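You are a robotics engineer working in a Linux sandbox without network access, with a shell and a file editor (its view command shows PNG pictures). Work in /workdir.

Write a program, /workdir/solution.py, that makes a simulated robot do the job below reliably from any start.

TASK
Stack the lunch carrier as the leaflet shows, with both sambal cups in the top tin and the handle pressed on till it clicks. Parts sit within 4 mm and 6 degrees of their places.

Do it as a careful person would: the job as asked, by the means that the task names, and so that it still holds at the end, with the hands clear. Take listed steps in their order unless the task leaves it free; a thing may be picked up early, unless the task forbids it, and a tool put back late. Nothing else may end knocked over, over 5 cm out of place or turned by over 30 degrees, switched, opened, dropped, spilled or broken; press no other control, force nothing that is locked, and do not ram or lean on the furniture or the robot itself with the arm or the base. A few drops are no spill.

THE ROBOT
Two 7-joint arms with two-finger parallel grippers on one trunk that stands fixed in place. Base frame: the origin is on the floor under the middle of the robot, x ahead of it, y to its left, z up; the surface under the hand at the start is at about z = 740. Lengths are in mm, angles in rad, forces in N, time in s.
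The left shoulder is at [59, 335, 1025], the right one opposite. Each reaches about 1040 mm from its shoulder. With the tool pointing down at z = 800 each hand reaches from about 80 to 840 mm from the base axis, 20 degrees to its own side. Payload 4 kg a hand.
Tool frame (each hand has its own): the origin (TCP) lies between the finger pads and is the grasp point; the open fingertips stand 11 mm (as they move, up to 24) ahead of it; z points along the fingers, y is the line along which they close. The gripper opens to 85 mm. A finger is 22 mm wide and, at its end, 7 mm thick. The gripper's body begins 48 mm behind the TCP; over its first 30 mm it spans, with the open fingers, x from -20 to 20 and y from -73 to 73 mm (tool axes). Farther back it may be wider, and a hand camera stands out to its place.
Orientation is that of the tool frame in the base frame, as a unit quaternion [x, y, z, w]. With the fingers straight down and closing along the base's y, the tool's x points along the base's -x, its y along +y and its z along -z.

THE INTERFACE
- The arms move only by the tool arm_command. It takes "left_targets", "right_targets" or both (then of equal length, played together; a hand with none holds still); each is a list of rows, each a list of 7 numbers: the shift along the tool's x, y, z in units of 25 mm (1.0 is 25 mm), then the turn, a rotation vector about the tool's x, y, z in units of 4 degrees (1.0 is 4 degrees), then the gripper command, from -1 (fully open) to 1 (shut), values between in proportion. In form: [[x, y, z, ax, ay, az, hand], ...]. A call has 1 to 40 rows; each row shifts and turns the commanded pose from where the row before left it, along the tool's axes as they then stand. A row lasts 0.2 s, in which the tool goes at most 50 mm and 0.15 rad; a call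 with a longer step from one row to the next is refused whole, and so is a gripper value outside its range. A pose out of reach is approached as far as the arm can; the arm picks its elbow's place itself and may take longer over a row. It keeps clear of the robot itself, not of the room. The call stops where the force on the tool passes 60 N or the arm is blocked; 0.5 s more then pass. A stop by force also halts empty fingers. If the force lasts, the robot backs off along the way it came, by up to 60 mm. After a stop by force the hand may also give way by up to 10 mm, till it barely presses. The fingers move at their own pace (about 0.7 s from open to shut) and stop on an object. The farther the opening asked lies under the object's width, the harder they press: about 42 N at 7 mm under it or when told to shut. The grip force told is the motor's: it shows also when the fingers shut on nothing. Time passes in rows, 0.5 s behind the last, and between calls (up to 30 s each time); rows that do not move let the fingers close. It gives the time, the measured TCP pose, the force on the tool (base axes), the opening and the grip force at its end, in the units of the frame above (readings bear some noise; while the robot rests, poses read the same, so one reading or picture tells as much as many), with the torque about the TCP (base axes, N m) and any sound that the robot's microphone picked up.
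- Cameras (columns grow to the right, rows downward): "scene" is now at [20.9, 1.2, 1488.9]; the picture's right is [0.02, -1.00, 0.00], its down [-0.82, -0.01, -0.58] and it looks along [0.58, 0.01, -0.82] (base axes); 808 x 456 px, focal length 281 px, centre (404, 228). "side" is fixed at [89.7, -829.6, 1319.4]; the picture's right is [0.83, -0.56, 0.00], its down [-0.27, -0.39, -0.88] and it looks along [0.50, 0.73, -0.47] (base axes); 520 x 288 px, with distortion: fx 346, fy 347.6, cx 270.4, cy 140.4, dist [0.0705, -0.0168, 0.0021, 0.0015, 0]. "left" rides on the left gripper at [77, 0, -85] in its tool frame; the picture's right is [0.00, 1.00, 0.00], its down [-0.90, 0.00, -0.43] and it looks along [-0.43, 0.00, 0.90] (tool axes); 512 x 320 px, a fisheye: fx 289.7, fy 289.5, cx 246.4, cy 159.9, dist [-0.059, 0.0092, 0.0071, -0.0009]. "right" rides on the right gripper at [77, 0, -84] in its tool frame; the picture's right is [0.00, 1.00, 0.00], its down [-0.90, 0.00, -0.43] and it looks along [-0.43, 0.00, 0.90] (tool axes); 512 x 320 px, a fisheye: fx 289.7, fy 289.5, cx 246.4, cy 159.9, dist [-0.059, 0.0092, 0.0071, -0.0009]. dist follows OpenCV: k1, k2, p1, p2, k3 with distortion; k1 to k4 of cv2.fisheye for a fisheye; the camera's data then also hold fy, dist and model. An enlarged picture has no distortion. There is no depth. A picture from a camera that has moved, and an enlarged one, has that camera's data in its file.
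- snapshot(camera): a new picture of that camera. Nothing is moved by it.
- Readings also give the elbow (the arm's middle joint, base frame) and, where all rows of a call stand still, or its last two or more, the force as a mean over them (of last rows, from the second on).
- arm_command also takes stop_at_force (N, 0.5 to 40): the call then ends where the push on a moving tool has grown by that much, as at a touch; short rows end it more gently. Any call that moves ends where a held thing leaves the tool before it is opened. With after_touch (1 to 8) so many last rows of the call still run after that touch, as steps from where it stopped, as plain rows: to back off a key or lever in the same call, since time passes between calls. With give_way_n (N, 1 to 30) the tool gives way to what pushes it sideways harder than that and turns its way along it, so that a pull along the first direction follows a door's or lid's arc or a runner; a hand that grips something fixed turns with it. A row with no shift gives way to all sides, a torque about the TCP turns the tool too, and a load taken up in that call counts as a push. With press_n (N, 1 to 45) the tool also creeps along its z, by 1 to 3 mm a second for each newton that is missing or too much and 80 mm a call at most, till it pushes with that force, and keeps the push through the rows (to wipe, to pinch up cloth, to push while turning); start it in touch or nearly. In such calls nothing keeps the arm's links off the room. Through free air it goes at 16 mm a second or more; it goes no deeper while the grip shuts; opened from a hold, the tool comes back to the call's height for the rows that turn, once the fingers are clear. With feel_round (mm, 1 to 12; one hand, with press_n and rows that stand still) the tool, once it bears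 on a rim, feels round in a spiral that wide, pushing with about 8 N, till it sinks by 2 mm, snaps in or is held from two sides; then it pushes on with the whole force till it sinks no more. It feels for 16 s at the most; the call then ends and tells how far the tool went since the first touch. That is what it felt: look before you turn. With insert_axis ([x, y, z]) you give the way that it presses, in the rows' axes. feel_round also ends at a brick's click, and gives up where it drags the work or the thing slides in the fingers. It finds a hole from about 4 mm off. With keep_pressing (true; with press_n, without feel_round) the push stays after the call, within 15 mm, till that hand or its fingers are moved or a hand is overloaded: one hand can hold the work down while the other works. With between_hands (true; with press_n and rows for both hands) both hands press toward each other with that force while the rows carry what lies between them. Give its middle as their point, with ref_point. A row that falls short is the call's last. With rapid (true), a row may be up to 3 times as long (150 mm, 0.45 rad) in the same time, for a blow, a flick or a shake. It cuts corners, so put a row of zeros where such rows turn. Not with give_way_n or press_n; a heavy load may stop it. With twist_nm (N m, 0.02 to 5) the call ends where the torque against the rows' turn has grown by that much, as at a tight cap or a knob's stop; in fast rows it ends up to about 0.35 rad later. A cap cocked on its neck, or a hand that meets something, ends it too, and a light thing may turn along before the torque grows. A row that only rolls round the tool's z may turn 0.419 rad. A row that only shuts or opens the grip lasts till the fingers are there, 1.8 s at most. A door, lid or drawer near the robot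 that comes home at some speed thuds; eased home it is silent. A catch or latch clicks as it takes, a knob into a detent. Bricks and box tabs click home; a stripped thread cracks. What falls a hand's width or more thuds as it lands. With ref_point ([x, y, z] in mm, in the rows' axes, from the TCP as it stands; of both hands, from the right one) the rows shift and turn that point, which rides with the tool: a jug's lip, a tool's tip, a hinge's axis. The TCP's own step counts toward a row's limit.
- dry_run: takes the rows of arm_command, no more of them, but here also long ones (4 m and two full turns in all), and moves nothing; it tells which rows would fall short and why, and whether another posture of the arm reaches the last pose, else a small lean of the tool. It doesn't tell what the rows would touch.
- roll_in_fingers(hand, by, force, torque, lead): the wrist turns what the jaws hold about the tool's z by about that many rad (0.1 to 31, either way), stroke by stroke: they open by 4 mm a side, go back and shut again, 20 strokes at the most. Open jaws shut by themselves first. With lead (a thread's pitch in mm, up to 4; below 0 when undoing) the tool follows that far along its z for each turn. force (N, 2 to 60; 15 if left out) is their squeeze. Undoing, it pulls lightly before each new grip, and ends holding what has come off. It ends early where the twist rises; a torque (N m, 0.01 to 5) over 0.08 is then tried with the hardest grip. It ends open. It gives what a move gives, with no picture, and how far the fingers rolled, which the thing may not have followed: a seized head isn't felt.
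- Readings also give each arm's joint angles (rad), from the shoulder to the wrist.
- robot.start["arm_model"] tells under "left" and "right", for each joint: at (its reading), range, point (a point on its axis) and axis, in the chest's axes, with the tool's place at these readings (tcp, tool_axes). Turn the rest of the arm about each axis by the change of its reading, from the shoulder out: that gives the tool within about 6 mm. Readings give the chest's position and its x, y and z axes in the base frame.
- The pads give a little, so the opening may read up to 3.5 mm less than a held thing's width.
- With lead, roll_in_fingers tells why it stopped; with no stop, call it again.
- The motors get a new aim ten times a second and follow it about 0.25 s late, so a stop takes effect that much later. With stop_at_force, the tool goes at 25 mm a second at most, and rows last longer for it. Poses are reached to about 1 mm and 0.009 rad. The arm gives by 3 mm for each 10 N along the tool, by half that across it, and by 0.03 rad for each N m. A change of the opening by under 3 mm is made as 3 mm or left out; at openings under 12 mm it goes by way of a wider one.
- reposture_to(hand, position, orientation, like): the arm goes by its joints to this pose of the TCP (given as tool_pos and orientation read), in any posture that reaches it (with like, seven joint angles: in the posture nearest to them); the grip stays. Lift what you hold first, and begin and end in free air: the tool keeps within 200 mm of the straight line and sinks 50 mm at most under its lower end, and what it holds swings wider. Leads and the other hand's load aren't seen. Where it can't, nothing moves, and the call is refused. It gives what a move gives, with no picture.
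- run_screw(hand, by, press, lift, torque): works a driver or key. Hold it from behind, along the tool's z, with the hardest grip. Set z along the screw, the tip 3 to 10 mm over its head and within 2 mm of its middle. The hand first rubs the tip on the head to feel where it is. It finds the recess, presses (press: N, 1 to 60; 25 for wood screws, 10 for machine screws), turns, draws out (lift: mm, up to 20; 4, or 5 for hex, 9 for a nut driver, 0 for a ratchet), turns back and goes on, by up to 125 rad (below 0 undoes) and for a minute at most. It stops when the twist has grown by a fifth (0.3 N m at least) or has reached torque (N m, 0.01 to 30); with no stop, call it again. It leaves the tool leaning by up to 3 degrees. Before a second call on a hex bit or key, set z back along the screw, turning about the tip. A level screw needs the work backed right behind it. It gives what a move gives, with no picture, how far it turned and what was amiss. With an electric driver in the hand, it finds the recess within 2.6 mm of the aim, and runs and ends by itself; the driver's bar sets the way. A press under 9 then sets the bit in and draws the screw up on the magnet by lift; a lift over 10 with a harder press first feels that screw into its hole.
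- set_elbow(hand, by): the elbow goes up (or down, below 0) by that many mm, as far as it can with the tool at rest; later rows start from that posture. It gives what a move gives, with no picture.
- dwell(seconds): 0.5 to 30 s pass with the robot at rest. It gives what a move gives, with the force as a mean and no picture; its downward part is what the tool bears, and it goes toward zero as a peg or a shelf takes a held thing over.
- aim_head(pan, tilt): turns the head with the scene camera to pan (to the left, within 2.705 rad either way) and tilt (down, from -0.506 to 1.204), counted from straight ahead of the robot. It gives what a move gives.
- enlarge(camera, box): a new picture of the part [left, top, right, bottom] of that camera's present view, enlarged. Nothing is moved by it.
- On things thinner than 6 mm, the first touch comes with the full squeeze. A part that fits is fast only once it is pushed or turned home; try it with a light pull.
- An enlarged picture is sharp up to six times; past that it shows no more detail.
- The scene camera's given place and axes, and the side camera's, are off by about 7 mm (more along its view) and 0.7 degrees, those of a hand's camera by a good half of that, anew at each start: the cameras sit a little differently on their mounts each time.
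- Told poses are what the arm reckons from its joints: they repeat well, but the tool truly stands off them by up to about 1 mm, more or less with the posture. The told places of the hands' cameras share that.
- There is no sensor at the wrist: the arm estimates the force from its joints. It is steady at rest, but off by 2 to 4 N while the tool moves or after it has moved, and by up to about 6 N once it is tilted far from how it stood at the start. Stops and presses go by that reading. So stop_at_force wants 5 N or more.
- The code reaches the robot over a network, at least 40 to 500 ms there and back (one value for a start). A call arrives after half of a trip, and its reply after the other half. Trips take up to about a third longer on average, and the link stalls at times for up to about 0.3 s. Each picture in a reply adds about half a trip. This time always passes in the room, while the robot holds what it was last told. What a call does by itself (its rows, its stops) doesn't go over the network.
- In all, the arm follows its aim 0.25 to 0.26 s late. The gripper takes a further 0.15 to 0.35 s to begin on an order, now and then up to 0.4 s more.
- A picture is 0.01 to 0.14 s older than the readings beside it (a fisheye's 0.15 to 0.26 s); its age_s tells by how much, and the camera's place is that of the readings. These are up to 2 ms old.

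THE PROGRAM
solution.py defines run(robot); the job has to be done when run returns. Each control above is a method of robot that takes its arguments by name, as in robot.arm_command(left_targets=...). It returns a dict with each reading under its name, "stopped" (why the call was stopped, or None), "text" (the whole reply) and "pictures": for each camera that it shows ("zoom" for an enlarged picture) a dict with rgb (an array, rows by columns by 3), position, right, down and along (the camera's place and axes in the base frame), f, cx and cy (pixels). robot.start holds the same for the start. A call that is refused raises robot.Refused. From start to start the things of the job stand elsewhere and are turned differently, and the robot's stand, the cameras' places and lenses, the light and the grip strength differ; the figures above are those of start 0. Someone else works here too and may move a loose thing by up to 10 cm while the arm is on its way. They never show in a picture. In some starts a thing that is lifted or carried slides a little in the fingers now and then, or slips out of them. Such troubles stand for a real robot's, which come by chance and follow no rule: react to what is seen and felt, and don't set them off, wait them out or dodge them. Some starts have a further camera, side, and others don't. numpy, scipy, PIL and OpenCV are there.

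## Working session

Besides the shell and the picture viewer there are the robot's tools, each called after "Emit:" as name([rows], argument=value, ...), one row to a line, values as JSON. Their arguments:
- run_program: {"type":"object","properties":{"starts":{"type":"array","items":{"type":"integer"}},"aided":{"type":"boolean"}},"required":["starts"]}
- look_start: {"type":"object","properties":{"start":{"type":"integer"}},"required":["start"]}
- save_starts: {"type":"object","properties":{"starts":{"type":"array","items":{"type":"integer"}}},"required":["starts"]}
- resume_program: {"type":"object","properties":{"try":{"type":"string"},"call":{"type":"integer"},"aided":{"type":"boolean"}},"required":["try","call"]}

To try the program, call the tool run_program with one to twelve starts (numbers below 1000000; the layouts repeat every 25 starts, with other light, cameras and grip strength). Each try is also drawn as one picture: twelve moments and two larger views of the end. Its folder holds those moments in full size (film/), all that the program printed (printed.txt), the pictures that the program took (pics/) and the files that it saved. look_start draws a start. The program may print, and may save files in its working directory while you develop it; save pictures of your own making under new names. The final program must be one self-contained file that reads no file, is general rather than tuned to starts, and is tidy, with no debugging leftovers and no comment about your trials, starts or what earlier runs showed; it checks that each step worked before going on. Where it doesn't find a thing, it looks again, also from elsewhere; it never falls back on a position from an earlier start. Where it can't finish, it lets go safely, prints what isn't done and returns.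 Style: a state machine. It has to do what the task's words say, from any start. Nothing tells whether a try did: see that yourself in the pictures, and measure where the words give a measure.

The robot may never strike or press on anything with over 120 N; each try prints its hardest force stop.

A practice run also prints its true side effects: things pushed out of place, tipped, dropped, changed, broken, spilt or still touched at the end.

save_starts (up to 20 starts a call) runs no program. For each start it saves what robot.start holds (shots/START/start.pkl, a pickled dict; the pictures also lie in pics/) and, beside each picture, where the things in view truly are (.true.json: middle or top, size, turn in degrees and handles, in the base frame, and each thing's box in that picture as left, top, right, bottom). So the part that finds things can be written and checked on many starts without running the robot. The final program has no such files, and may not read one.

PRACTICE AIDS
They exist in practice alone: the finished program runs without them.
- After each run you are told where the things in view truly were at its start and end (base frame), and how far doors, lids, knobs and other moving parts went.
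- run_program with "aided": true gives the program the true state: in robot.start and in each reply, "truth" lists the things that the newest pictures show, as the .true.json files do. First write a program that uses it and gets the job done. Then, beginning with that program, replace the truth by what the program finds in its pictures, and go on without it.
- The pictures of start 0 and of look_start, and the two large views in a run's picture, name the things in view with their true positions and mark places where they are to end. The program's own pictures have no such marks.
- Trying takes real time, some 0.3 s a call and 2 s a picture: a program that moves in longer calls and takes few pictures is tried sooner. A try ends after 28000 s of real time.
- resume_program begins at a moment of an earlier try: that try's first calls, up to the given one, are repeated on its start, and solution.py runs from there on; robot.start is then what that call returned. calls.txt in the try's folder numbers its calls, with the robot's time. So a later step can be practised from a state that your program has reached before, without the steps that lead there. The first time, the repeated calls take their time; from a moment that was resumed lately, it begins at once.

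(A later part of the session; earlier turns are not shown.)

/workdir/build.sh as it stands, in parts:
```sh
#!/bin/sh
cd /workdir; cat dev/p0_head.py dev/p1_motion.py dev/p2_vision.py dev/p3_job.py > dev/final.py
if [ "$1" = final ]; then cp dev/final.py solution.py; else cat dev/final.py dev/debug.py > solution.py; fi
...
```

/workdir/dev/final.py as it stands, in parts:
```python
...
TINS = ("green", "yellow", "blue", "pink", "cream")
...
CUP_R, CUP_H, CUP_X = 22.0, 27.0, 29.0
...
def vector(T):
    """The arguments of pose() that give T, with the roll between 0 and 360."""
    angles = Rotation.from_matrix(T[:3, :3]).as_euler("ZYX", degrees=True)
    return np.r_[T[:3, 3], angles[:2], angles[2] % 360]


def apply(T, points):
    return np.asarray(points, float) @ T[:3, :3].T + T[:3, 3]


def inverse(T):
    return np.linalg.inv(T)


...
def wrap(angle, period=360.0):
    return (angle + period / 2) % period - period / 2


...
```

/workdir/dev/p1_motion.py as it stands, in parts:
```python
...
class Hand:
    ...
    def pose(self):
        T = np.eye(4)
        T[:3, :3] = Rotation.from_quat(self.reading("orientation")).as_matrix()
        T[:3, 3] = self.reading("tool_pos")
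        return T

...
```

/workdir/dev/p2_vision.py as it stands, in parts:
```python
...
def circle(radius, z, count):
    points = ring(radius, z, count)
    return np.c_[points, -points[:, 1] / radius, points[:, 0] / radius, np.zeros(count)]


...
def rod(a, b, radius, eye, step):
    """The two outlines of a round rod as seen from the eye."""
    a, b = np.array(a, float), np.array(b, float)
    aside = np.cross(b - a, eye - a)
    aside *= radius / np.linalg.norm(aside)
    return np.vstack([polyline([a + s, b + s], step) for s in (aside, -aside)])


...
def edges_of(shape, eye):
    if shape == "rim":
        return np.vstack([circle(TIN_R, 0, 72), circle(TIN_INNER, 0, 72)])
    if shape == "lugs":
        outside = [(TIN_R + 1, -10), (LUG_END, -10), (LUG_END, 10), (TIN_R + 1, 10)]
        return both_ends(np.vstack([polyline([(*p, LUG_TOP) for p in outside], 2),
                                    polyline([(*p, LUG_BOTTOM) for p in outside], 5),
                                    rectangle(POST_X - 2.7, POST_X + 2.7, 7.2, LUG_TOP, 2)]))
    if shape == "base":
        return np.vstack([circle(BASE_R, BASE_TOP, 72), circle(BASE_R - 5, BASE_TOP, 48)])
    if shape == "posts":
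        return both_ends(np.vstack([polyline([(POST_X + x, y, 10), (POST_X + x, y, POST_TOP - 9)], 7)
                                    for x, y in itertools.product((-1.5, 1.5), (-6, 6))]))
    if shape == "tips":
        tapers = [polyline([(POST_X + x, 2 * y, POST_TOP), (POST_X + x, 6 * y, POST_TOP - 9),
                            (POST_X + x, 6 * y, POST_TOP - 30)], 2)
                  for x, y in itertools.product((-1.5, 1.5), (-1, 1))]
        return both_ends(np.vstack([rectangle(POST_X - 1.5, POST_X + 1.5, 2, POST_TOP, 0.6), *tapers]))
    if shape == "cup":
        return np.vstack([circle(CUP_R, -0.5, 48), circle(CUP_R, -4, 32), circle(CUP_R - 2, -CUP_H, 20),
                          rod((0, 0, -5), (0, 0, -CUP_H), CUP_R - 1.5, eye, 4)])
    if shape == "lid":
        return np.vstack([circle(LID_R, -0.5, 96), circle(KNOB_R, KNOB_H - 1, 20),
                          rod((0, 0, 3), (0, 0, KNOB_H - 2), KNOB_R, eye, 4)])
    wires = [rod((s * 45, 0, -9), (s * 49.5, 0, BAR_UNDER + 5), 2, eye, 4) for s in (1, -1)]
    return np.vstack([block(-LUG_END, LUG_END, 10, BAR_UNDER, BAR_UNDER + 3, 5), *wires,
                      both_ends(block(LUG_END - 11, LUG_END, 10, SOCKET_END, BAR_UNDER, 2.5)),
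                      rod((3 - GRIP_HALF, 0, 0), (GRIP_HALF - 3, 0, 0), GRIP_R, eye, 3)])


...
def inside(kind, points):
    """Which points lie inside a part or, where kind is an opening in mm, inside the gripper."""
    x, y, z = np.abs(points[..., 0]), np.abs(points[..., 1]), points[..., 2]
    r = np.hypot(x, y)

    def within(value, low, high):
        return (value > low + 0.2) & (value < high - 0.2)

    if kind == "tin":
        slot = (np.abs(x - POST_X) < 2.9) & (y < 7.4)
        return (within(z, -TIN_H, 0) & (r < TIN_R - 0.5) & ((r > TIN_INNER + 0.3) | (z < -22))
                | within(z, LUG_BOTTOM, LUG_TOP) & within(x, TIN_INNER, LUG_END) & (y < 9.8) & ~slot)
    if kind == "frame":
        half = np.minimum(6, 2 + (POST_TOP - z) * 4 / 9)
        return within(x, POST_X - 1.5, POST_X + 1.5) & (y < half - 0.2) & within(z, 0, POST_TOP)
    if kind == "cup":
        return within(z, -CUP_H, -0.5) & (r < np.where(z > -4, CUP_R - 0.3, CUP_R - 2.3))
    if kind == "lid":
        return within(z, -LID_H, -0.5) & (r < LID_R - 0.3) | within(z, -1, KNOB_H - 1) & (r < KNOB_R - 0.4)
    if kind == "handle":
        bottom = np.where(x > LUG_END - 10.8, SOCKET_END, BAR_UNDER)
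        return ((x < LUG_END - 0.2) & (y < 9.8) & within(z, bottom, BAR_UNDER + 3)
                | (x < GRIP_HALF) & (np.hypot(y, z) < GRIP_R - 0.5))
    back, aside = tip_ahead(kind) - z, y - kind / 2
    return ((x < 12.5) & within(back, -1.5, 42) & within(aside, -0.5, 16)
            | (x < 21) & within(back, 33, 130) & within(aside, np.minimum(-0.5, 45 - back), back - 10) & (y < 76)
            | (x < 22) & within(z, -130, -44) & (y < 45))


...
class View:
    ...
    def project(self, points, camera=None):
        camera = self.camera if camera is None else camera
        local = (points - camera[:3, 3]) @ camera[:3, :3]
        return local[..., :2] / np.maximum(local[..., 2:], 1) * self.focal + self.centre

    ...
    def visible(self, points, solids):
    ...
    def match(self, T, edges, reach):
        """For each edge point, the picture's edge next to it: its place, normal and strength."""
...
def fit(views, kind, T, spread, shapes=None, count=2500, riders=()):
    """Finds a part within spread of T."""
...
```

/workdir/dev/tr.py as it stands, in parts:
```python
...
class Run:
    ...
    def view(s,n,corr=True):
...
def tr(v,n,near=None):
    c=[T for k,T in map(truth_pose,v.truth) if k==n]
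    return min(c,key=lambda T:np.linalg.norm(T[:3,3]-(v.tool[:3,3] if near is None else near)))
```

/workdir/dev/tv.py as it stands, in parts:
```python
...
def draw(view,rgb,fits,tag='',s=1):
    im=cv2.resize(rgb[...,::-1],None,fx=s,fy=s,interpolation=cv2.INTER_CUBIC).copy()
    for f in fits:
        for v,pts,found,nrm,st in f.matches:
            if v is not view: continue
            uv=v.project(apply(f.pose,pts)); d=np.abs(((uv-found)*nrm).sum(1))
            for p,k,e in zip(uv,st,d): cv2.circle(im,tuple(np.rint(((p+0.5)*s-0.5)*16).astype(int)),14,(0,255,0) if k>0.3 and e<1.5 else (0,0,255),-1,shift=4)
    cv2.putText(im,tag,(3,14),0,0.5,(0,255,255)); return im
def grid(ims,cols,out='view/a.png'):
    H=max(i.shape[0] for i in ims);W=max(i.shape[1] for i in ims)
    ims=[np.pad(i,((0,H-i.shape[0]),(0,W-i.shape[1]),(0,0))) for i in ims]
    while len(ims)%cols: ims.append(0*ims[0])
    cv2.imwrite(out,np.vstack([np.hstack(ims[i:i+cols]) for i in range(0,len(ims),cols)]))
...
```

```bash
cd /workdir && sed -n 1,260p runs/010_start21/printed.txt | cut -c1-190
```

```text
[1s #1] green survey
      seen 10 of 10 missing set()
[10s #6] green calibrate
      fit#8 tin s36 sup 0.99 d [ 8.6  1.   5.5  0.   0.1 -0.3] err [-0.3 -0.6  5.5] 0.1
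      fit#8 tin s2 sup 0.97 d [ 0.   0.  -0.   0.  -0.  -0.2] err [-0.3 -0.6  5.5] 0.1
      fit#10 tin s16 sup 0.96 d [1.1 0.9 5.7 0.1 0.4 1.1] err [-1.7 -0.3  5.7] 0.2
      fit#10 tin s2 sup 0.95 d [-0.1 -0.  -0.1 -0.  -0.3  0.4] err [-1.6 -0.4  5.5] 0.2
      fit#12 tin s16 sup 0.99 d [-0.7  0.3  5.5 -0.   0.1  0.8] err [-1.3 -1.1  5.5] 0.1
      fit#12 tin s2 sup 0.98 d [ 0.  -0.  -0.   0.   0.   0.2] err [-1.3 -1.   5.5] 0.1
      corr [array([ 0.3 , -1.23,  5.21,  0.02,  0.05,  0.33]), array([0., 0., 0., 0., 0., 0.])]
[32s #12] green calibrate
      fit#15 tin s36 sup 0.61 d [  9.7  -1.1 -16.7   0.6  -1.5  -0.5] err [  2.6   3.5 -16.7] 0.2
      fit#15 tin s2 sup 0.60 d [-0.  -0.1  0.   0.  -0.1  0.6] err [  2.7   3.5 -16.7] 0.2
green, calibrate: the blue tin is not where it was last seen
[44s #15] green recover
[44s #15] green survey
      seen 10 of 10 missing set()
[48s #18] green calibrate
      fit#20 tin s36 sup 0.65 d [ 7.1 -1.2  1.2  0.4  0.8  0.2] err [2.8 1.  1.2] -0.0
      fit#20 tin s2 sup 0.66 d [-0.6  0.1  2.9 -0.1 -3.4 -1. ] err [2.7 0.4 4.1] -0.1
green, calibrate: the blue tin is not where it was last seen
[58s #20] green recover
[58s #20] green survey
      seen 10 of 10 missing set()
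[62s #23] green calibrate
      fit#25 tin s36 sup 1.00 d [11.3  3.8  8.6  1.2  0.4 -0.9] err [1.5 4.8 8.6] -0.1
      fit#25 tin s2 sup 1.00 d [ 0.   0.  -0.  -0.   0.1 -0.1] err [1.4 4.8 8.6] -0.1
      fit#27 tin s16 sup 0.99 d [-7.2 -4.6  9.  -0.   0.4  1.6] err [ 4.8 -3.1  9. ] -0.1
      fit#27 tin s2 sup 0.99 d [ 0.  -0.  -0.1  0.   0.1  0.3] err [ 4.9 -3.1  8.9] -0.1
      fit#29 tin s16 sup 0.98 d [-3.3  5.8  8.6 -0.   0.   1.2] err [-1.3 -5.4  8.6] -0.2
      fit#29 tin s2 sup 0.99 d [-0.  -0.  -0.  -0.  -0.1  0.1] err [-1.3 -5.4  8.5] -0.2
      corr [array([ 0.3 , -1.23,  5.21,  0.02,  0.05,  0.33]), array([-1.66,  1.98, 10.13, -0.12, -0.38,  0.5 ])]
[84s #29] green measure
      fit#32 frame s5 sup 0.83 d [ 4.8  5.6  0.  -3.2  0.   0. ] err [-1.  -1.3  0.5] -0.6
      fit#32 frame s20 sup 0.84 d [ 4.8  5.6  0.  -3.2  0.   0. ] err [-1.  -1.2  0.5] -0.6
      fit#32 frame s20 sup 0.38 d [7.  2.8 0.  0.  0.  0. ] err [-1.4 -1.4  0.5] 32.6
      fit#32 frame s20 sup 0.53 d [-1.4 13.5  0.  20.9  0.   0. ] err [-7.8 -0.5  0.5] -6.5
      fit#32 frame s20 sup 0.29 d [  7.5  -1.    0.  -19.3   0.    0. ] err [-1.4 -1.4  0.5] 43.3
      fit#32 frame s20 sup 0.34 d [ -2.9   7.    0.  -15.    0.    0. ] err [-1.4 -1.4  0.5] -72.4
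      fit#32 frame s20 sup 0.35 d [ 6.  -4.6  0.  15.1  0.   0. ] err [-1.4 -1.4  0.5] -72.3
      scene [-1.05  1.15 -3.44 -0.26 -0.3  -0.16]
[96s #32] green survey
      seen 10 of 10 missing set()
[101s #35] green choose
      plan right  0.0 lean 0.0 end [462.   -1.2 790.   87.4]
[101s #35] green look
      fit#37 tin s14 sup 0.95 d [ 0.3 -0.7 -0.2  0.7  0.   0. ] err [-0.2 -0.7 -0.2] -0.2
      fit#39 tin s4 sup 0.97 d [ 0.1 -0.1 -0.3  0.1  0.   0. ] err [-0.  -0.6 -0.5] -0.1
[115s #39] green take
      fit#44 tin s4 sup 0.97 d [ 0.4 -0.7 -1.1  0.3 -0.1  0.4] err [ 0.6 -0.8 -0.6] 0.3
[123s #44] green carry
[129s #45] green align
      fit#47 tin s4 sup 0.95 d [-0.4 -0.1 -0.2 -0.   0.1  0.1] err [ 0.7 -0.8 -1.4] 0.3
      fit#47 frame s4 sup 0.74 d [ 0.  -0.8  0.   0.   0.   0. ] err [-0.2 -1.3  0.5] -0.6
      fit#47 frame s1.5 sup 0.58 d [0.2 0.  0.  0.  0.  0. ] err [-0.2 -1.1  0.5] -0.6
      off [  -0.4   -0.2 -105.3   -0.1   -0.2   -0.1] F [ 0.5 -0.5 -2.6] w 4.1
[132s #48] green thread
      fit#52 tin s4 sup 0.91 d [ 0.  -0.   0.2  0.  -0.1  0. ] err [ 0.9 -1.  -0.9] -0.2
      off [   1.    -0.1 -153.1    0.4   -0.2   -0.1] F [ 1.8 -1.1 -2.3] w 4.1
[139s #52] green seat
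      off [-0.2 -0.3 -1.3 -0.1 -0.2 -0.1] F [ 1.6  1.1 -0.1] w 4.1
[156s #58] green pull_nearer
[156s #58] green release
[159s #60] green inspect
      fit#62 frame s5 sup 0.89 d [ 0.6 -0.4  0.  -0.1  0.   0. ] err [ 0.2 -0.5  0.5] -0.8
      fit#62 tin s3 sup 0.96 d [-0.3  0.7  2.2 -0.2 -0.7 -1.1] err [-0.6 -0.8  2.2] 0.0
[163s #62] yellow survey
      seen 9 of 9 missing set()
[168s #65] yellow choose
      plan left  0.1 lean 0.0 end [463.2  -0.5 832.  -92.8]
[168s #65] yellow look
      fit#67 tin s14 sup 0.96 d [ 0.1 -0.1 -0.4 -0.1  0.   0. ] err [-0.8 -0.7 -0.4] 0.2
      fit#69 tin s4 sup 0.13 d [ 0.8 -3.6  0.9  3.1  0.   0. ] err [-73.6 -41.7   0.6] 3.4
yellow, look: it is not where it was last seen
[180s #69] yellow recover
[180s #69] yellow survey
      seen 9 of 9 missing set()
[185s #72] yellow choose
      plan left  0.1 lean 0.0 end [463.2  -0.5 832.  -92.8]
[185s #72] yellow look
      fit#74 tin s14 sup 0.96 d [ 0.1  0.1 -0.2 -0.1  0.   0. ] err [-1.5 -0.  -0.2] -0.1
      fit#76 tin s4 sup 0.99 d [ 0.3 -0.6 -0.6 -0.1  0.   0. ] err [-1.2  0.6 -0.8] -0.2
[197s #76] yellow take
      fit#81 tin s4 sup 0.93 d [-0.2 -1.  -0.8 -0.2 -0.4 -0.8] err [-1.1  0.4 -0.7] -0.4
[206s #81] yellow carry
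[213s #82] yellow align
      fit#84 tin s4 sup 0.97 d [ 0.3  0.1  0.2  0.   0.1 -0.2] err [-0.4  0.9 -1. ] -0.5
      fit#84 frame s4 sup 0.66 d [1.  0.6 0.  0.  0.  0. ] err [-0.4  0.6  0.5] -0.8
      fit#84 frame s1.5 sup 0.69 d [-0.6  0.   0.   0.   0.   0. ] err [-0.4 -0.1  0.5] -0.8
      off [  -0.2    0.6 -146.5    0.4   -0.1   -0.1] F [ 1.1 -0.5 -4. ] w 4.1
[218s #87] yellow thread
      fit#91 tin s4 sup 0.94 d [ 0.6  0.1 -0.3 -0.  -0.1  0.2] err [-0.2 -0.1 -0.4] 0.0
      off [  0.5  -0.8 164.9  -0.2   0.4  -0.2] F [ 0.9  0.2 -2.4] w 4.1
[225s #91] yellow seat
      off [ 0.1 -0.9 -0.5 -0.1 -0.2 -0. ] F [ 0.8 -2.2  1.6] w 4.1
[238s #95] yellow release
[242s #97] yellow inspect
      fit#99 frame s5 sup 0.75 d [-1.   0.1  0.   0.4  0.   0. ] err [-0.6 -1.1  0.5] -0.4
      fit#99 tin s3 sup 0.96 d [-0.3  0.7  0.3 -0.3  0.6  1.5] err [-0.3 -0.4  0.3] -0.7
[245s #99] blue survey
      seen 8 of 8 missing set()
[250s #102] blue choose
      plan right  0.0 lean 0.0 end [462.4  -1.1 874.   87.6]
[250s #102] blue look
      fit#104 tin s14 sup 0.97 d [ 0.4 -1.4 -0.1 -0.1  0.   0. ] err [ 0.3 -1.1 -0.1] -0.2
      fit#106 tin s4 sup 0.96 d [-0.  -0.2 -0.7  0.2  0.   0. ] err [ 0.5 -1.1 -0.8] -0.0
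[262s #106] blue take
      fit#111 tin s4 sup 0.96 d [-0.2  0.2  0.3 -0.3 -0.   0.3] err [ 0.8 -0.7 -0.4] -0.4
[270s #111] blue carry
[277s #112] blue align
      fit#114 tin s4 sup 0.97 d [ 0.4 -0.6 -0.8  0.1  0.1  0.3] err [ 0.8 -0.8 -1. ] -0.1
      fit#114 frame s4 sup 0.80 d [-0.4 -0.8  0.   0.   0.   0. ] err [ 0.2 -1.6  0.5] -0.4
      fit#114 frame s1.5 sup 0.67 d [-0.1 -0.   0.   0.   0.   0. ] err [ 0.2 -1.6  0.5] -0.4
      off [  0.1  -0.6 171.7  -0.   -0.1  -0.1] F [ 0.4 -0.2 -2.5] w 4.1
[280s #116] blue thread
      fit#120 tin s4 sup 0.90 d [-0.1  0.1 -0.1 -0.1 -0.1  0. ] err [ 0.5 -1.6 -1. ] -0.5
      off [ -0.9   0.5 122.2  -0.   -0.1  -0.1] F [ 0.1 -0.5 -2.4] w 4.1
[288s #120] blue seat
      off [-0.3 -0.3 -0.6 -0.  -0.1 -0.2] F [0.7 0.7 1.2] w 4.1
[299s #124] blue release
[303s #126] blue inspect
      fit#128 frame s5 sup 0.77 d [-0.1 -0.2  0.  -0.1  0.   0. ] err [ 0.4 -1.8  0.5] -0.5
      fit#128 tin s3 sup 0.96 d [-0.6  0.2 -0.  -0.3 -0.3  1.4] err [ 0.2 -1.4 -0. ] -0.7
[306s #128] pink survey
      seen 7 of 7 missing set()
[311s #131] pink choose
      plan left  0.1 lean 0.0 end [463.4  -1.8 916.  -92.5]
[311s #131] pink look
      fit#133 tin s14 sup 0.93 d [-0.3  0.1 -0.4 -0.8  0.   0. ] err [-1.1 -0.5 -0.4] -0.4
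      fit#135 tin s4 sup 0.99 d [ 0.3 -0.2 -0.4 -0.1  0.   0. ] err [-0.8 -0.2 -0.8] -0.4
[323s #135] pink take
      fit#140 tin s4 sup 0.95 d [-0.2 -0.3 -0.7 -0.2 -0.5 -0.7] err [-0.3 -0.3 -0.4] -0.6
[331s #140] pink carry
[338s #141] pink align
      fit#143 tin s4 sup 0.96 d [-0.7  0.3 -0.3  0.   0.  -0. ] err [-0.5 -0.  -1.2] -0.5
      fit#143 frame s4 sup 0.72 d [1.1 0.9 0.  0.  0.  0. ] err [-0.5 -0.7  0.5] -0.5
      fit#143 frame s1.5 sup 0.72 d [ 0.1 -0.   0.   0.   0.   0. ] err [-0.4 -0.6  0.5] -0.5
      off [ -0.2  -0.2 128.9  -0.1  -0.4  -0.1] F [ 1.2 -1.5 -2.8] w 4.1
[343s #146] pink thread
      fit#150 tin s4 sup 0.93 d [ 0.6 -0.5  0.6 -0.2 -0.1 -0.1] err [-0.6 -0.4 -1.1] -0.6
      off [-0.7 -0.7 79.3  0.1  0.1  0. ] F [ 1.8 -1.  -2.3] w 4.1
[350s #150] pink seat
      off [ 0.3 -0.3 -0.8 -0.1 -0.5  0.3] F [ 1.  -1.4  0.7] w 4.1
[359s #153] pink release
[363s #155] pink inspect
      fit#157 frame s5 sup 0.61 d [-0.6 -0.1  0.   0.1  0.   0. ] err [-0.4 -1.2  0.5] -0.4
      fit#157 frame s20 sup 0.59 d [-1.1  0.   0.   0.1  0.   0. ] err [-0.5 -1.7  0.5] -0.4
      fit#157 frame s20 sup 0.49 d [-0.7  1.7  0.  -3.6  0.   0. ] err [-1.6 -2.   0.5] 25.9
      fit#157 frame s20 sup 0.49 d [-1.8  0.2  0.  17.9  0.   0. ] err [-1.5 -2.   0.5] -12.6
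      fit#157 frame s20 sup 0.44 d [  0.3   1.8   0.  -15.9   0.    0. ] err [-1.6 -1.9  0.5] 43.6
      fit#157 frame s20 sup 0.48 d [ -1.7  -0.7   0.  -16.5   0.    0. ] err [-1.6 -2.   0.5] -77.0
      fit#157 frame s20 sup 0.48 d [ 1.1  1.4  0.  13.5  0.   0. ] err [-1.6 -2.   0.5] -76.9
pink, inspect: the carrier is not where it was last seen
[366s #157] pink recover
[366s #157] pink survey
      seen 6 of 6 missing set()
[371s #160] pink inspect
      fit#162 frame s5 sup 0.73 d [-0.2 -1.   0.   0.4  0.   0. ] err [-2.2 -1.9  0.5] -1.9
      fit#162 frame s20 sup 0.57 d [ 0.3 -2.5  0.   1.9  0.   0. ] err [-0.7 -1.5  0.5] -0.4
      fit#162 frame s20 sup 0.49 d [-0.8 -1.   0.   0.8  0.   0. ] err [-1.9 -1.9  0.5] 28.5
      fit#162 frame s20 sup 0.49 d [ 0.5 -1.3  0.  19.6  0.   0. ] err [-1.9 -1.9  0.5] -12.8
      fit#162 frame s20 sup 0.43 d [ -1.2  -0.5   0.  -12.5   0.    0. ] err [-1.9 -1.9  0.5] 45.1
      fit#162 frame s20 sup 0.46 d [  1.   -0.8   0.  -14.1   0.    0. ] err [-1.9 -1.9  0.5] -76.5
      fit#162 frame s20 sup 0.46 d [-1.3  0.2  0.  16.6  0.   0. ] err [-2.  -1.9  0.5] -75.7
pink, inspect: the carrier is not where it was last seen
[379s #162] pink recover
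[379s #162] pink survey
      seen 6 of 6 missing set()
[384s #165] pink inspect
      fit#167 frame s5 sup 0.72 d [-0.2 -1.2  0.   0.7  0.   0. ] err [-2.  -1.9  0.5] -1.6
      fit#167 frame s20 sup 0.73 d [-0.2 -1.2  0.   0.7  0.   0. ] err [-2.  -1.9  0.5] -1.6
      fit#167 frame s20 sup 0.50 d [-0.8 -1.1  0.   8.2  0.   0. ] err [-1.9 -1.8  0.5] 35.8
      fit#167 frame s20 sup 0.48 d [ 0.5 -1.3  0.  19.   0.   0. ] err [-1.9 -1.8  0.5] -13.4
      fit#167 frame s20 sup 0.42 d [ -1.2  -0.5   0.  -11.1   0.    0. ] err [-1.9 -1.8  0.5] 46.6
      fit#167 frame s20 sup 0.46 d [  1.1  -0.8   0.  -10.2   0.    0. ] err [-1.9 -1.8  0.5] -72.6
      fit#167 frame s20 sup 0.45 d [-1.3  0.2  0.  19.8  0.   0. ] err [-1.9 -1.8  0.5] -72.6
      fit#167 tin s3 sup 0.95 d [ 0.2 -0.4 -0.4  1.2  0.1  1.2] err [-0.6 -0.7 -0.4] -0.4
[393s #167] cream survey
      seen 6 of 6 missing set()
[398s #170] cream choose
      plan left  0.1 lean 0.0 end [461.   -1.9 958.   86.4]
[398s #170] cream look
      fit#172 tin s14 sup 0.93 d [-0.  -0.   0.  -0.1  0.   0. ] err [-1.3 -0.5  0. ] 0.1
      fit#174 tin s4 sup 0.97 d [-0.7  0.8 -0.1 -0.   0.   0. ] err [-2.3 -0.2 -0.1] 0.0
[411s #174] cream take
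      fit#179 tin s4 sup 0.98 d [-1.8  1.7  0.  -1.7 -0.3 -0.1] err [-2.5 -0.2 -0.1] -0.6
[419s #179] cream carry
      STOPPED stopped in row 4 (left hand): the held thing left the tool; the commanded pose is now the measured one
cream, carry: the left arm was stopped in row 4 (left hand): the held thing left the tool; the commanded pose is now the measured one
[421s #180] cream recover
[425s #182] cream survey
      seen 6 of 6 missing set()
[430s #185] cream choose
      plan left  0.1 lean 0.0 end [461.   -1.9 958.   86.4]
[430s #185] cream look
      fit#187 tin s14 sup 0.93 d [-0.   0.4  0.2 -0.1  0.   0. ] err [-1.3  0.5  0.2] -0.1
      fit#189 tin s4 sup 0.97 d [-0.9  0.3 -0.3 -0.   0.   0. ] err [-2.2  0.3 -0.1] -0.1
[443s #189] cream take
      fit#194 tin s4 sup 0.99 d [-1.8  2.  -0.2 -1.9 -0.4 -0.3] err [-2.6  0.6 -0.4] 0.1
[451s #194] cream carry
[457s #195] cream align
      fit#197 tin s4 sup 0.87 d [ 0.4  1.  -0.8 -0.3 -0.4  0.9] err [-2.6 -1.1 -1.2] -0.1
      fit#197 frame s4 sup 0.82 d [0.1 1.2 0.  0.  0.  0. ] err [-3.2 -1.7  0.5] -1.6
      fit#197 frame s1.5 sup 0.80 d [0.  0.1 0.  0.  0.  0. ] err [-3.3 -1.6  0.5] -1.6
      off [ 0.  -0.6 87.1 -0.2  0.1 -0. ] F [ 2.1 -1.2 -2.2] w 4.1
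[461s #199] cream thread
      fit#203 tin s4 sup 0.89 d [ 0.1 -0.2  0.9  0.4  0.6 -0.9] err [-2.2 -1.   0.2] -0.1
      off [ 0.5  0.1 38.3  0.2  0.3 -0.1] F [-0.1 -0.9  0.2] w 4.1
[468s #203] cream seat
      off [-0.2  0.5 -0.1  0.2 -0.   0.2] F [ 2.2 -1.9  2.5] w 4.1
[475s #206] cream release
[479s #208] cream inspect
      fit#210 frame s5 sup 0.81 d [ 0.6 -0.6  0.   1.9  0.   0. ] err [-2.7 -1.1  0.5] 0.3
      fit#210 tin s3 sup 0.94 d [-0.  -0.   0.1 -0.8 -0.4  0.3] err [-1.6 -1.1  0.1] -0.5
[481s #210] cup 1 survey
      seen 5 of 5 missing set()
[488s #213] cup 1 choose
      plan right  0.1 lean 0.0 end [461.2  27.9 946.   88.3]
[488s #213] cup 1 look
      fit#215 cup s14 sup 1.00 d [-0.   3.1 -0.9  0.   0.   0. ] err [ 0.2 -1.1 -0.4] 0.0
      fit#217 cup s4 sup 0.95 d [-0.3 -0.1 -0.5  0.   0.   0. ] err [-0.1 -1.2 -0.8] 0.0
[500s #217] cup 1 take
      fit#222 cup s4 sup 0.85 d [-0.9 -0.8 -1.3  0.   1.8 -1.7] err [-1.  -1.2 -2.6] -0.0
[508s #222] cup 1 carry
[515s #223] cup 1 align
      fit#224 cup s4 sup 0.85 d [-0.3  0.1 -2.2  0.   3.6  1.7] err [ 0.8 -2.1 -4.7] -0.0
      fit#224 frame s4 sup 0.92 d [ 0.6 -1.7  0.   0.   0.   0. ] err [-1.  -0.6  0.5] 0.3
      off [-0.2 -0.1 54.1  0.  -0.3 -0.3] F [ 0.4  0.4 -1.9] w 42.8
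[519s #226] cup 1 seat
      off [ 0.   0.2 -2.1  0.1  0.3  0.3] F [ 0.8 -0.4 -0.5] w 42.8
[526s #229] cup 1 release
[529s #231] cup 1 inspect
      fit#233 frame s5 sup 0.79 d [-0.4 -0.3  0.  -0.   0.   0. ] err [-0.7 -1.   0.5] 0.3
      fit#233 cup s3 sup 0.97 d [-0.3  0.  -2.1 -0.   0.6  1.3] err [ 1.1 -1.3 -1.6] -0.0
[532s #233] cup 2 survey
      seen 4 of 4 missing set()
[537s #236] cup 2 choose
      plan right  0.1 lean 0.0 end [461.4 -30.  946.   88.3]
[537s #236] cup 2 look
      fit#238 cup s14 sup 1.00 d [-0.1  2.  -1.   0.   0.   0. ] err [ 0.3 -1.2 -0.5] 0.0
      fit#240 cup s4 sup 0.90 d [-0.3 -0.1  0.1  0.   0.   0. ] err [-0.  -1.3 -0.4] 0.0
[548s #240] cup 2 take
      fit#245 cup s4 sup 0.80 d [-3.5 -0.9 -6.3  0.   1.4  0.1] err [-2.5 -3.2 -6.9] -0.0
[556s #245] cup 2 carry
[563s #246] cup 2 align
      fit#247 cup s4 sup 0.74 d [ 2.1  0.3  2.4 -0.   3.9 -0.2] err [ 0.7 -2.4 -4.8] -0.0
      fit#247 frame s4 sup 0.00 d [0. 0. 0. 0. 0. 0.] err [-0.7 -1.   0.5] 0.3
cup 2, align: the carrier is not where it was last seen
[563s #247] cup 2 recover
[563s #247] cup 2 survey
      seen 3 of 3 missing set()
[572s #251] cup 2 inspect
      fit#253 frame s5 sup 0.76 d [-0.1 -0.2  0.  -1.5  0.   0. ] err [-1.6 -0.4  0.5] -1.5
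      fit#253 frame s20 sup 0.76 d [-0.1 -0.2  0.  -1.5  0.   0. ] err [-1.6 -0.4  0.5] -1.5
      fit#253 frame s20 sup 0.47 d [ -0.2  -0.1   0.  -17.7   0.    0. ] err [-1.7 -0.4  0.5] 12.3
      fit#253 frame s20 sup 0.48 d [-0.  -0.2  0.  16.6  0.   0. ] err [-1.7 -0.4  0.5] -13.4
      fit#253 frame s20 sup 0.47 d [-0.2  0.1  0.  11.9  0.   0. ] err [-1.7 -0.5  0.5] 71.9
      fit#253 frame s20 sup 0.51 d [  0.1  -0.2   0.  -15.7   0.    0. ] err [-1.6 -0.4  0.5] -75.7
      fit#253 frame s20 sup 0.50 d [-0.2  0.2  0.  14.2  0.   0. ] err [-1.7 -0.5  0.5] -75.8
      fit#253 cup s3 sup 0.26 d [-4.3  2.6 13.2 -0.   0.1 -0.4] err [ -5.3 -62.4  13.7] -0.0
```

View /workdir/runs/010_start21/film.png

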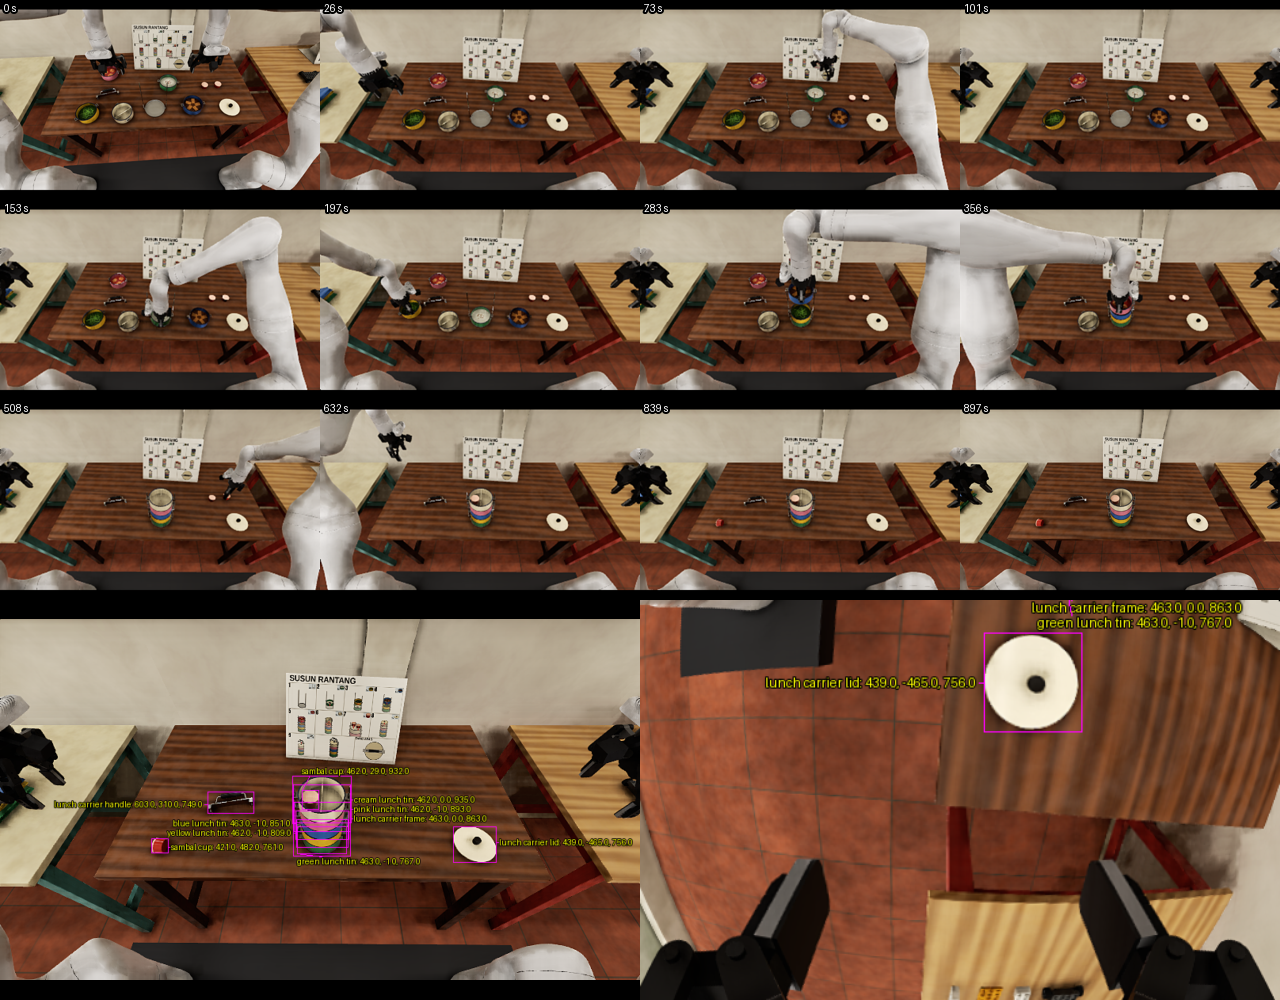

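```bash
cd /workdir && cat > dev/t1.py <<'E'
exec(open('dev/tr.py').read())
R=Run('runs/010_start21')
ims=[]
for n in (215,217,222,224,233,247):
    v=R.view(n); T=tr(v,'cup')
    f=fit([v],'cup',T,(2,2,2,0,0,0))
    print(n,f.support,(f.pose-T)[:3,3].round(1),v.rgb.shape)
    ims.append(draw(v,v.rgb,[f],str(n)))
grid(ims,3)
E
python3 dev/t1.py
```

```text
215 1.0 [ 0.2 -1.1 -0.9] (512, 512, 3)
217 0.8888888888888888 [-0.1 -1.2 -1.3] (512, 512, 3)
222 0.7142857142857143 [-0.5 -0.8 -1.4] (512, 512, 3)
224 0.8225806451612904 [ 0.4 -2.9 -3.2] (512, 512, 3)
233 0.967741935483871 [ 1.1 -1.3 -1.9] (512, 512, 3)
247 0.7619047619047619 [ 0.7 -2.5 -3.1] (512, 512, 3)
```

View /workdir/view/a.png

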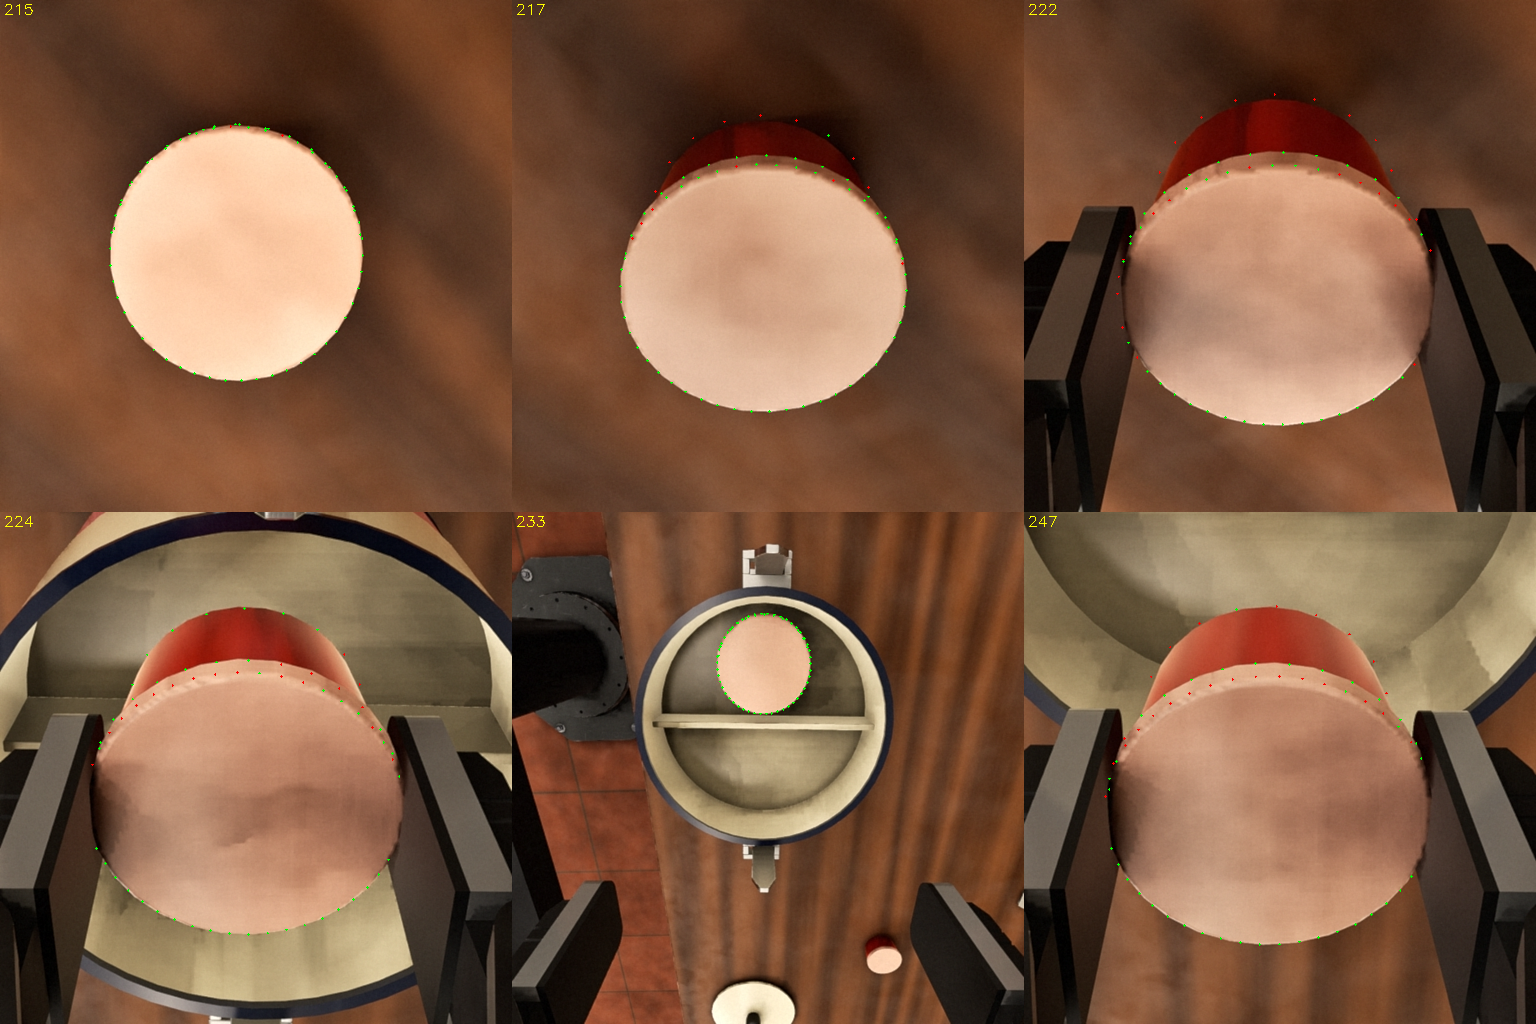

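```bash
cd /workdir && cat > dev/t2.py <<'E'
exec(open('dev/tr.py').read())
R=Run('runs/010_start21')
def tool(n):
    st={}
    for q in R.calls[:n]: st.update(q[2])
    T=np.eye(4); T[:3,:3]=Rotation.from_quat(st['right_orientation']).as_matrix(); T[:3,3]=st['right_tool_pos']; return T
for i in list(range(216,224))+list(range(239,247)): print(i+1,R.calls[i][0],vector(tool(i+1)).round(1),R.calls[i][2].get('right_grip_width'))
V={n:R.view(n) for n in (215,217,222,224,238,240,245,247)}
def model(p,eye):
    a=circle(p[0],p[1],64); a=a[(a[:,:2]@eye[:2]<p[0]**2)]
    return [a,circle(p[2],p[3],48),circle(p[4],-CUP_H,32),np.vstack([rod((0,0,-8),(0,0,-16),p[5],eye,2)])]
def P(x,n):
    c=n>230; T=pose(x[2*c],x[2*c+1],767+x[4])
    if n in(215,217,238,240): return T
    g=tool(243 if c else 220); H=inverse(g)@T; H[1,3]=x[5+c]
    return V[n].tool@H
x=np.r_[tr(V[215],'cup')[:2,3],tr(V[238],'cup')[:2,3],0,0,0]; x[[1,3]]-=1.2; p=np.array([21.7,-0.5,22,-3.5,18.8,20])
p0=p.copy()
for reach in (1.5,1,.7,.5):
    M=[]
    for n,v in V.items():
        T=P(x,n); eye=apply(inverse(T),v.camera[:3,3])
        for k,e in enumerate(model(p,eye)):
            vis=v.visible(apply(T,e[:,:3]),[('cup',T@pose(z=0))]) if k!=2 else v.visible(apply(T,e[:,:3]),[])&(e[:,:2]@eye[:2]>p[4]**2+150)
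            if k==1: vis=v.visible(apply(T,e[:,:3]),[])&(e[:,:2]@eye[:2]>p[2]**2)
            if vis.sum()>2: M.append((n,k,e[vis].copy(),p.copy(),v.match(T,e[vis],reach)))
    def res(y):
        x,q=y[:7],y[7:]; out=[]
        for n,k,e,pp,(f,nr,st) in M:
            pts=e[:,:3].copy(); r=np.hypot(pts[:,0],pts[:,1]); i=[0,2,4,5][k]; pts[:,:2]*=q[i]/pp[i]
            if k<2: pts[:,2]=q[i+1]
            out.append(((V[n].project(apply(P(x,n),pts))-f)*nr).sum(1)*st)
        return np.r_[np.concatenate(out),x[4]*3,(q-p0)*.5]
    s=least_squares(res,np.r_[x,p],loss='cauchy'); x,p=s.x[:7],s.x[7:]; print(x.round(2),p.round(2),np.median(abs(s.fun)).round(2))
for n,k,e,pp,(f,nr,st) in M:
    d=((V[n].project(apply(P(x,n),e[:,:3]))-f)*nr).sum(1); print(n,k,len(e),st.mean().round(2),np.median(d).round(1),d.std().round(1))
E
python3 dev/t2.py
```

```text
217 enlarge [ 615.4 -440.   806.7   44.7   -0.   180.1] None
218 arm_command [ 615.6 -440.1  807.2   45.2    0.2  179.7] 70.0
219 arm_command [ 614.2 -441.1  774.7   45.    -0.   180.1] 70.0
220 arm_command [ 614.2 -441.1  775.    45.    -0.   180.1] 42.8
221 arm_command [ 614.3 -440.9  795.5   45.    -0.   180.1] 42.8
222 enlarge [ 614.3 -440.9  795.5   45.    -0.   180.1] None
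223 arm_command [ 460.5   27.6 1010.6   88.    -2.   181.4] 42.8
224 enlarge [ 460.5   27.6 1010.6   88.    -2.   181.4] None
240 enlarge [ 614.  -348.5  807.1   45.     0.   179.9] None
241 arm_command [ 614.1 -348.5  807.4   45.     0.   179.9] 70.0
242 arm_command [ 613.9 -347.6  774.2   45.     0.1  180. ] 70.0
243 arm_command [ 614.1 -347.9  774.8   45.     0.   179.9] 42.8
244 arm_command [ 614.4 -347.7  794.7   45.     0.   179.9] 42.8
245 enlarge [ 614.4 -347.7  794.7   45.     0.   179.9] None
246 arm_command [ 459.9  -28.  1017.5   88.4   -1.4  179.8] 42.8
247 enlarge [ 459.9  -28.  1017.5   88.4   -1.4  179.8] None
[ 615.13 -440.09  614.12 -348.27   -0.11    0.37    0.76] [21.96 -1.41 22.   -4.43 19.08 20.  ] 0.62
[ 615.14 -440.08  614.16 -348.24   -0.37    0.75    1.09] [21.97 -1.19 21.94 -4.38 19.   20.  ] 0.52
[ 615.13 -440.09  614.14 -348.25   -0.21    1.06    1.2 ] [21.94 -1.23 21.97 -4.56 19.09 20.  ] 0.45
[ 615.12 -440.09  614.14 -348.25   -0.17    1.15    1.22] [21.94 -1.26 21.98 -4.57 19.12 20.  ] 0.4
215 0 44 0.99 -0.1 0.3
215 1 15 0.99 -0.1 0.3
215 2 8 0.32 1.3 2.5
217 0 18 0.98 0.2 0.5
217 1 19 0.97 -0.4 0.4
217 2 12 0.81 -0.4 0.6
222 0 7 0.83 1.4 1.9
222 1 18 0.93 -1.4 2.1
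222 2 12 0.92 -0.5 2.0
224 0 8 0.98 0.7 1.1
224 1 18 0.81 0.8 1.4
224 2 12 0.76 1.4 1.8
238 0 44 0.99 0.1 0.4
238 1 15 0.99 -0.4 0.4
238 2 9 0.16 2.9 1.6
240 0 18 0.98 -0.3 0.6
240 1 19 0.98 -0.0 0.4
240 2 12 0.79 -0.2 0.7
245 0 7 0.49 0.9 1.9
245 1 18 0.97 -0.3 1.4
245 2 12 0.91 0.2 1.6
247 0 7 0.98 1.2 1.2
247 1 18 0.78 0.2 1.7
247 2 12 0.8 -0.2 1.6
```

```bash
cd /workdir && python3 - <<'E'
import re
s=open('dev/p2_vision.py').read()
s=s.replace('''        return np.vstack([circle(CUP_R, -0.5, 48), circle(CUP_R, -4, 32), circle(CUP_R - 2, -CUP_H, 20),
                          rod((0, 0, -5), (0, 0, -CUP_H), CUP_R - 1.5, eye, 4)])''','''        top = circle(CUP_R, -1.2, 64)
        return np.vstack([top[top[:, :2] @ eye[:2] < CUP_R ** 2], circle(CUP_R, -4.5, 48), circle(19, -CUP_H, 36)])''')
s=s.replace('''return within(z, -CUP_H, -0.5) & (r < np.where(z > -4, CUP_R - 0.3, CUP_R - 2.3))''','''return within(z, -CUP_H, -1.2) & (r < np.where(z > -4.5, CUP_R - 0.2, 18.8))''')
open('dev/p2_vision.py','w').write(s)
E
cat > dev/t1.py <<'E'
exec(open('dev/tr.py').read())
R=Run('runs/010_start21')
ims=[]
for n in (215,217,222,224,233,238,240,245,247):
    v=R.view(n); T=tr(v,'cup')
    for sp in ((4,4,4,0,4,4),(10,10,10,0,10,10)):
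        f=fit([v],'cup',T@pose(2,-1,1),sp)
        print(n,round(f.support,2),wrap(vector(inverse(T)@f.pose))[3:].round(1),(f.pose-T)[:3,3].round(1),end=' | ')
    print()
# calibration
for n in (8,15,20,25):
    v=R.view(n,False); k='yellow'
    c=[(np.linalg.norm(v.project(T[:3,3])-v.size/2),k,T) for k,T in map(truth_pose,v.truth) if k in TINS]; _,k,T=min(c,key=lambda a:a[0])
    t=time.time()
    for dz in (-12,-4,4,12):
        f=fit([v],'tin',T@pose(-8,3,dz,2),(36,36,5,10,0,0),count=3000)
        g=fit([v],'tin',f.pose,(2,2,4,2,3,3),count=600)
        print(n,k,dz,round(f.support,2),round(g.support,2),(g.pose-T)[:3,3].round(1))
    print(time.time()-t)
    ims.append(draw(v,v.rgb,[g],str(n)))
grid(ims,2)
E
python3 dev/t1.py
```

```text
215 1.0 [ 0.  -1.9 -1.4] [ 0.1 -1.2  0.2] | 215 0.97 [0.2 0.9 2.8] [ 0.3 -1.  -0.8] | 
217 0.97 [ 0. -2. -3.] [-0.9 -2.  -0.8] | 217 0.97 [ 0.1 -1.9 -3.1] [-1.  -2.  -0.8] | 
222 0.94 [-0.   0.4  0.8] [-0.6 -0.9 -1.2] | 222 0.92 [-0.   0.4  0.8] [-0.6 -0.9 -1.2] | 
224 0.94 [ 0.  -2.8 -0.2] [ 1.2 -1.4 -0.3] | 224 0.82 [ 0.  -1.3  1. ] [ 0.9 -2.4 -2. ] | 
233 1.0 [-0.  -5.1 -2.5] [ 1.3 -1.7 -0.6] | 233 1.0 [-0.  -7.5 -1.4] [ 1.5 -1.8 -0.3] | 
238 1.0 [ 0.  -0.7 -2. ] [ 0.1 -1.3  0. ] | 238 1.0 [ 0.1 -1.3 -1.8] [ 0.2 -1.4  0.1] | 
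240 1.0 [ 0.  -0.1 -0.1] [ 0.1 -1.2  0. ] | 240 1.0 [-0.  -0.1 -0.1] [ 0.1 -1.2  0. ] | 
245 0.88 [-0.   0.3  0.9] [-0.3 -1.2 -1.5] | 245 0.9 [-0.   0.2  0.9] [-0.3 -1.2 -1.4] | 
247 0.9 [ 0.  -1.5 -0.3] [ 1.  -1.3 -0.9] | 247 0.91 [ 0.  -1.4 -0.5] [ 1.  -1.3 -0.9] | 
8 yellow -12 0.52 0.72 [-0.3 -1.3  0.6]
8 yellow -4 0.57 0.98 [-0.3 -0.6  5.5]
8 yellow 4 0.99 0.98 [-0.3 -0.6  5.5]
8 yellow 12 0.99 0.98 [-0.3 -0.6  5.5]
0.5093393325805664
15 blue -12 0.59 0.6 [  2.7   3.5 -16.7]
15 blue -4 0.63 0.66 [2.6 0.6 4.2]
15 blue 4 0.64 0.66 [2.6 0.6 4.2]
15 blue 12 0.99 0.99 [2.5 4.1 7.9]
0.4813706874847412
20 blue -12 0.57 0.61 [  2.8   3.3 -16.6]
20 blue -4 0.65 0.67 [2.9 0.4 4.2]
20 blue 4 0.99 0.99 [2.6 3.9 8.1]
20 blue 12 0.99 0.98 [2.7 3.9 8. ]
0.452739953994751
25 green -12 0.4 0.42 [ 5.7  6.3 -9.8]
25 green -4 0.52 0.6 [1.1 1.4 4.1]
25 green 4 0.96 1.0 [1.5 4.8 8.6]
25 green 12 0.96 1.0 [1.5 4.8 8.6]
0.5383849143981934
```

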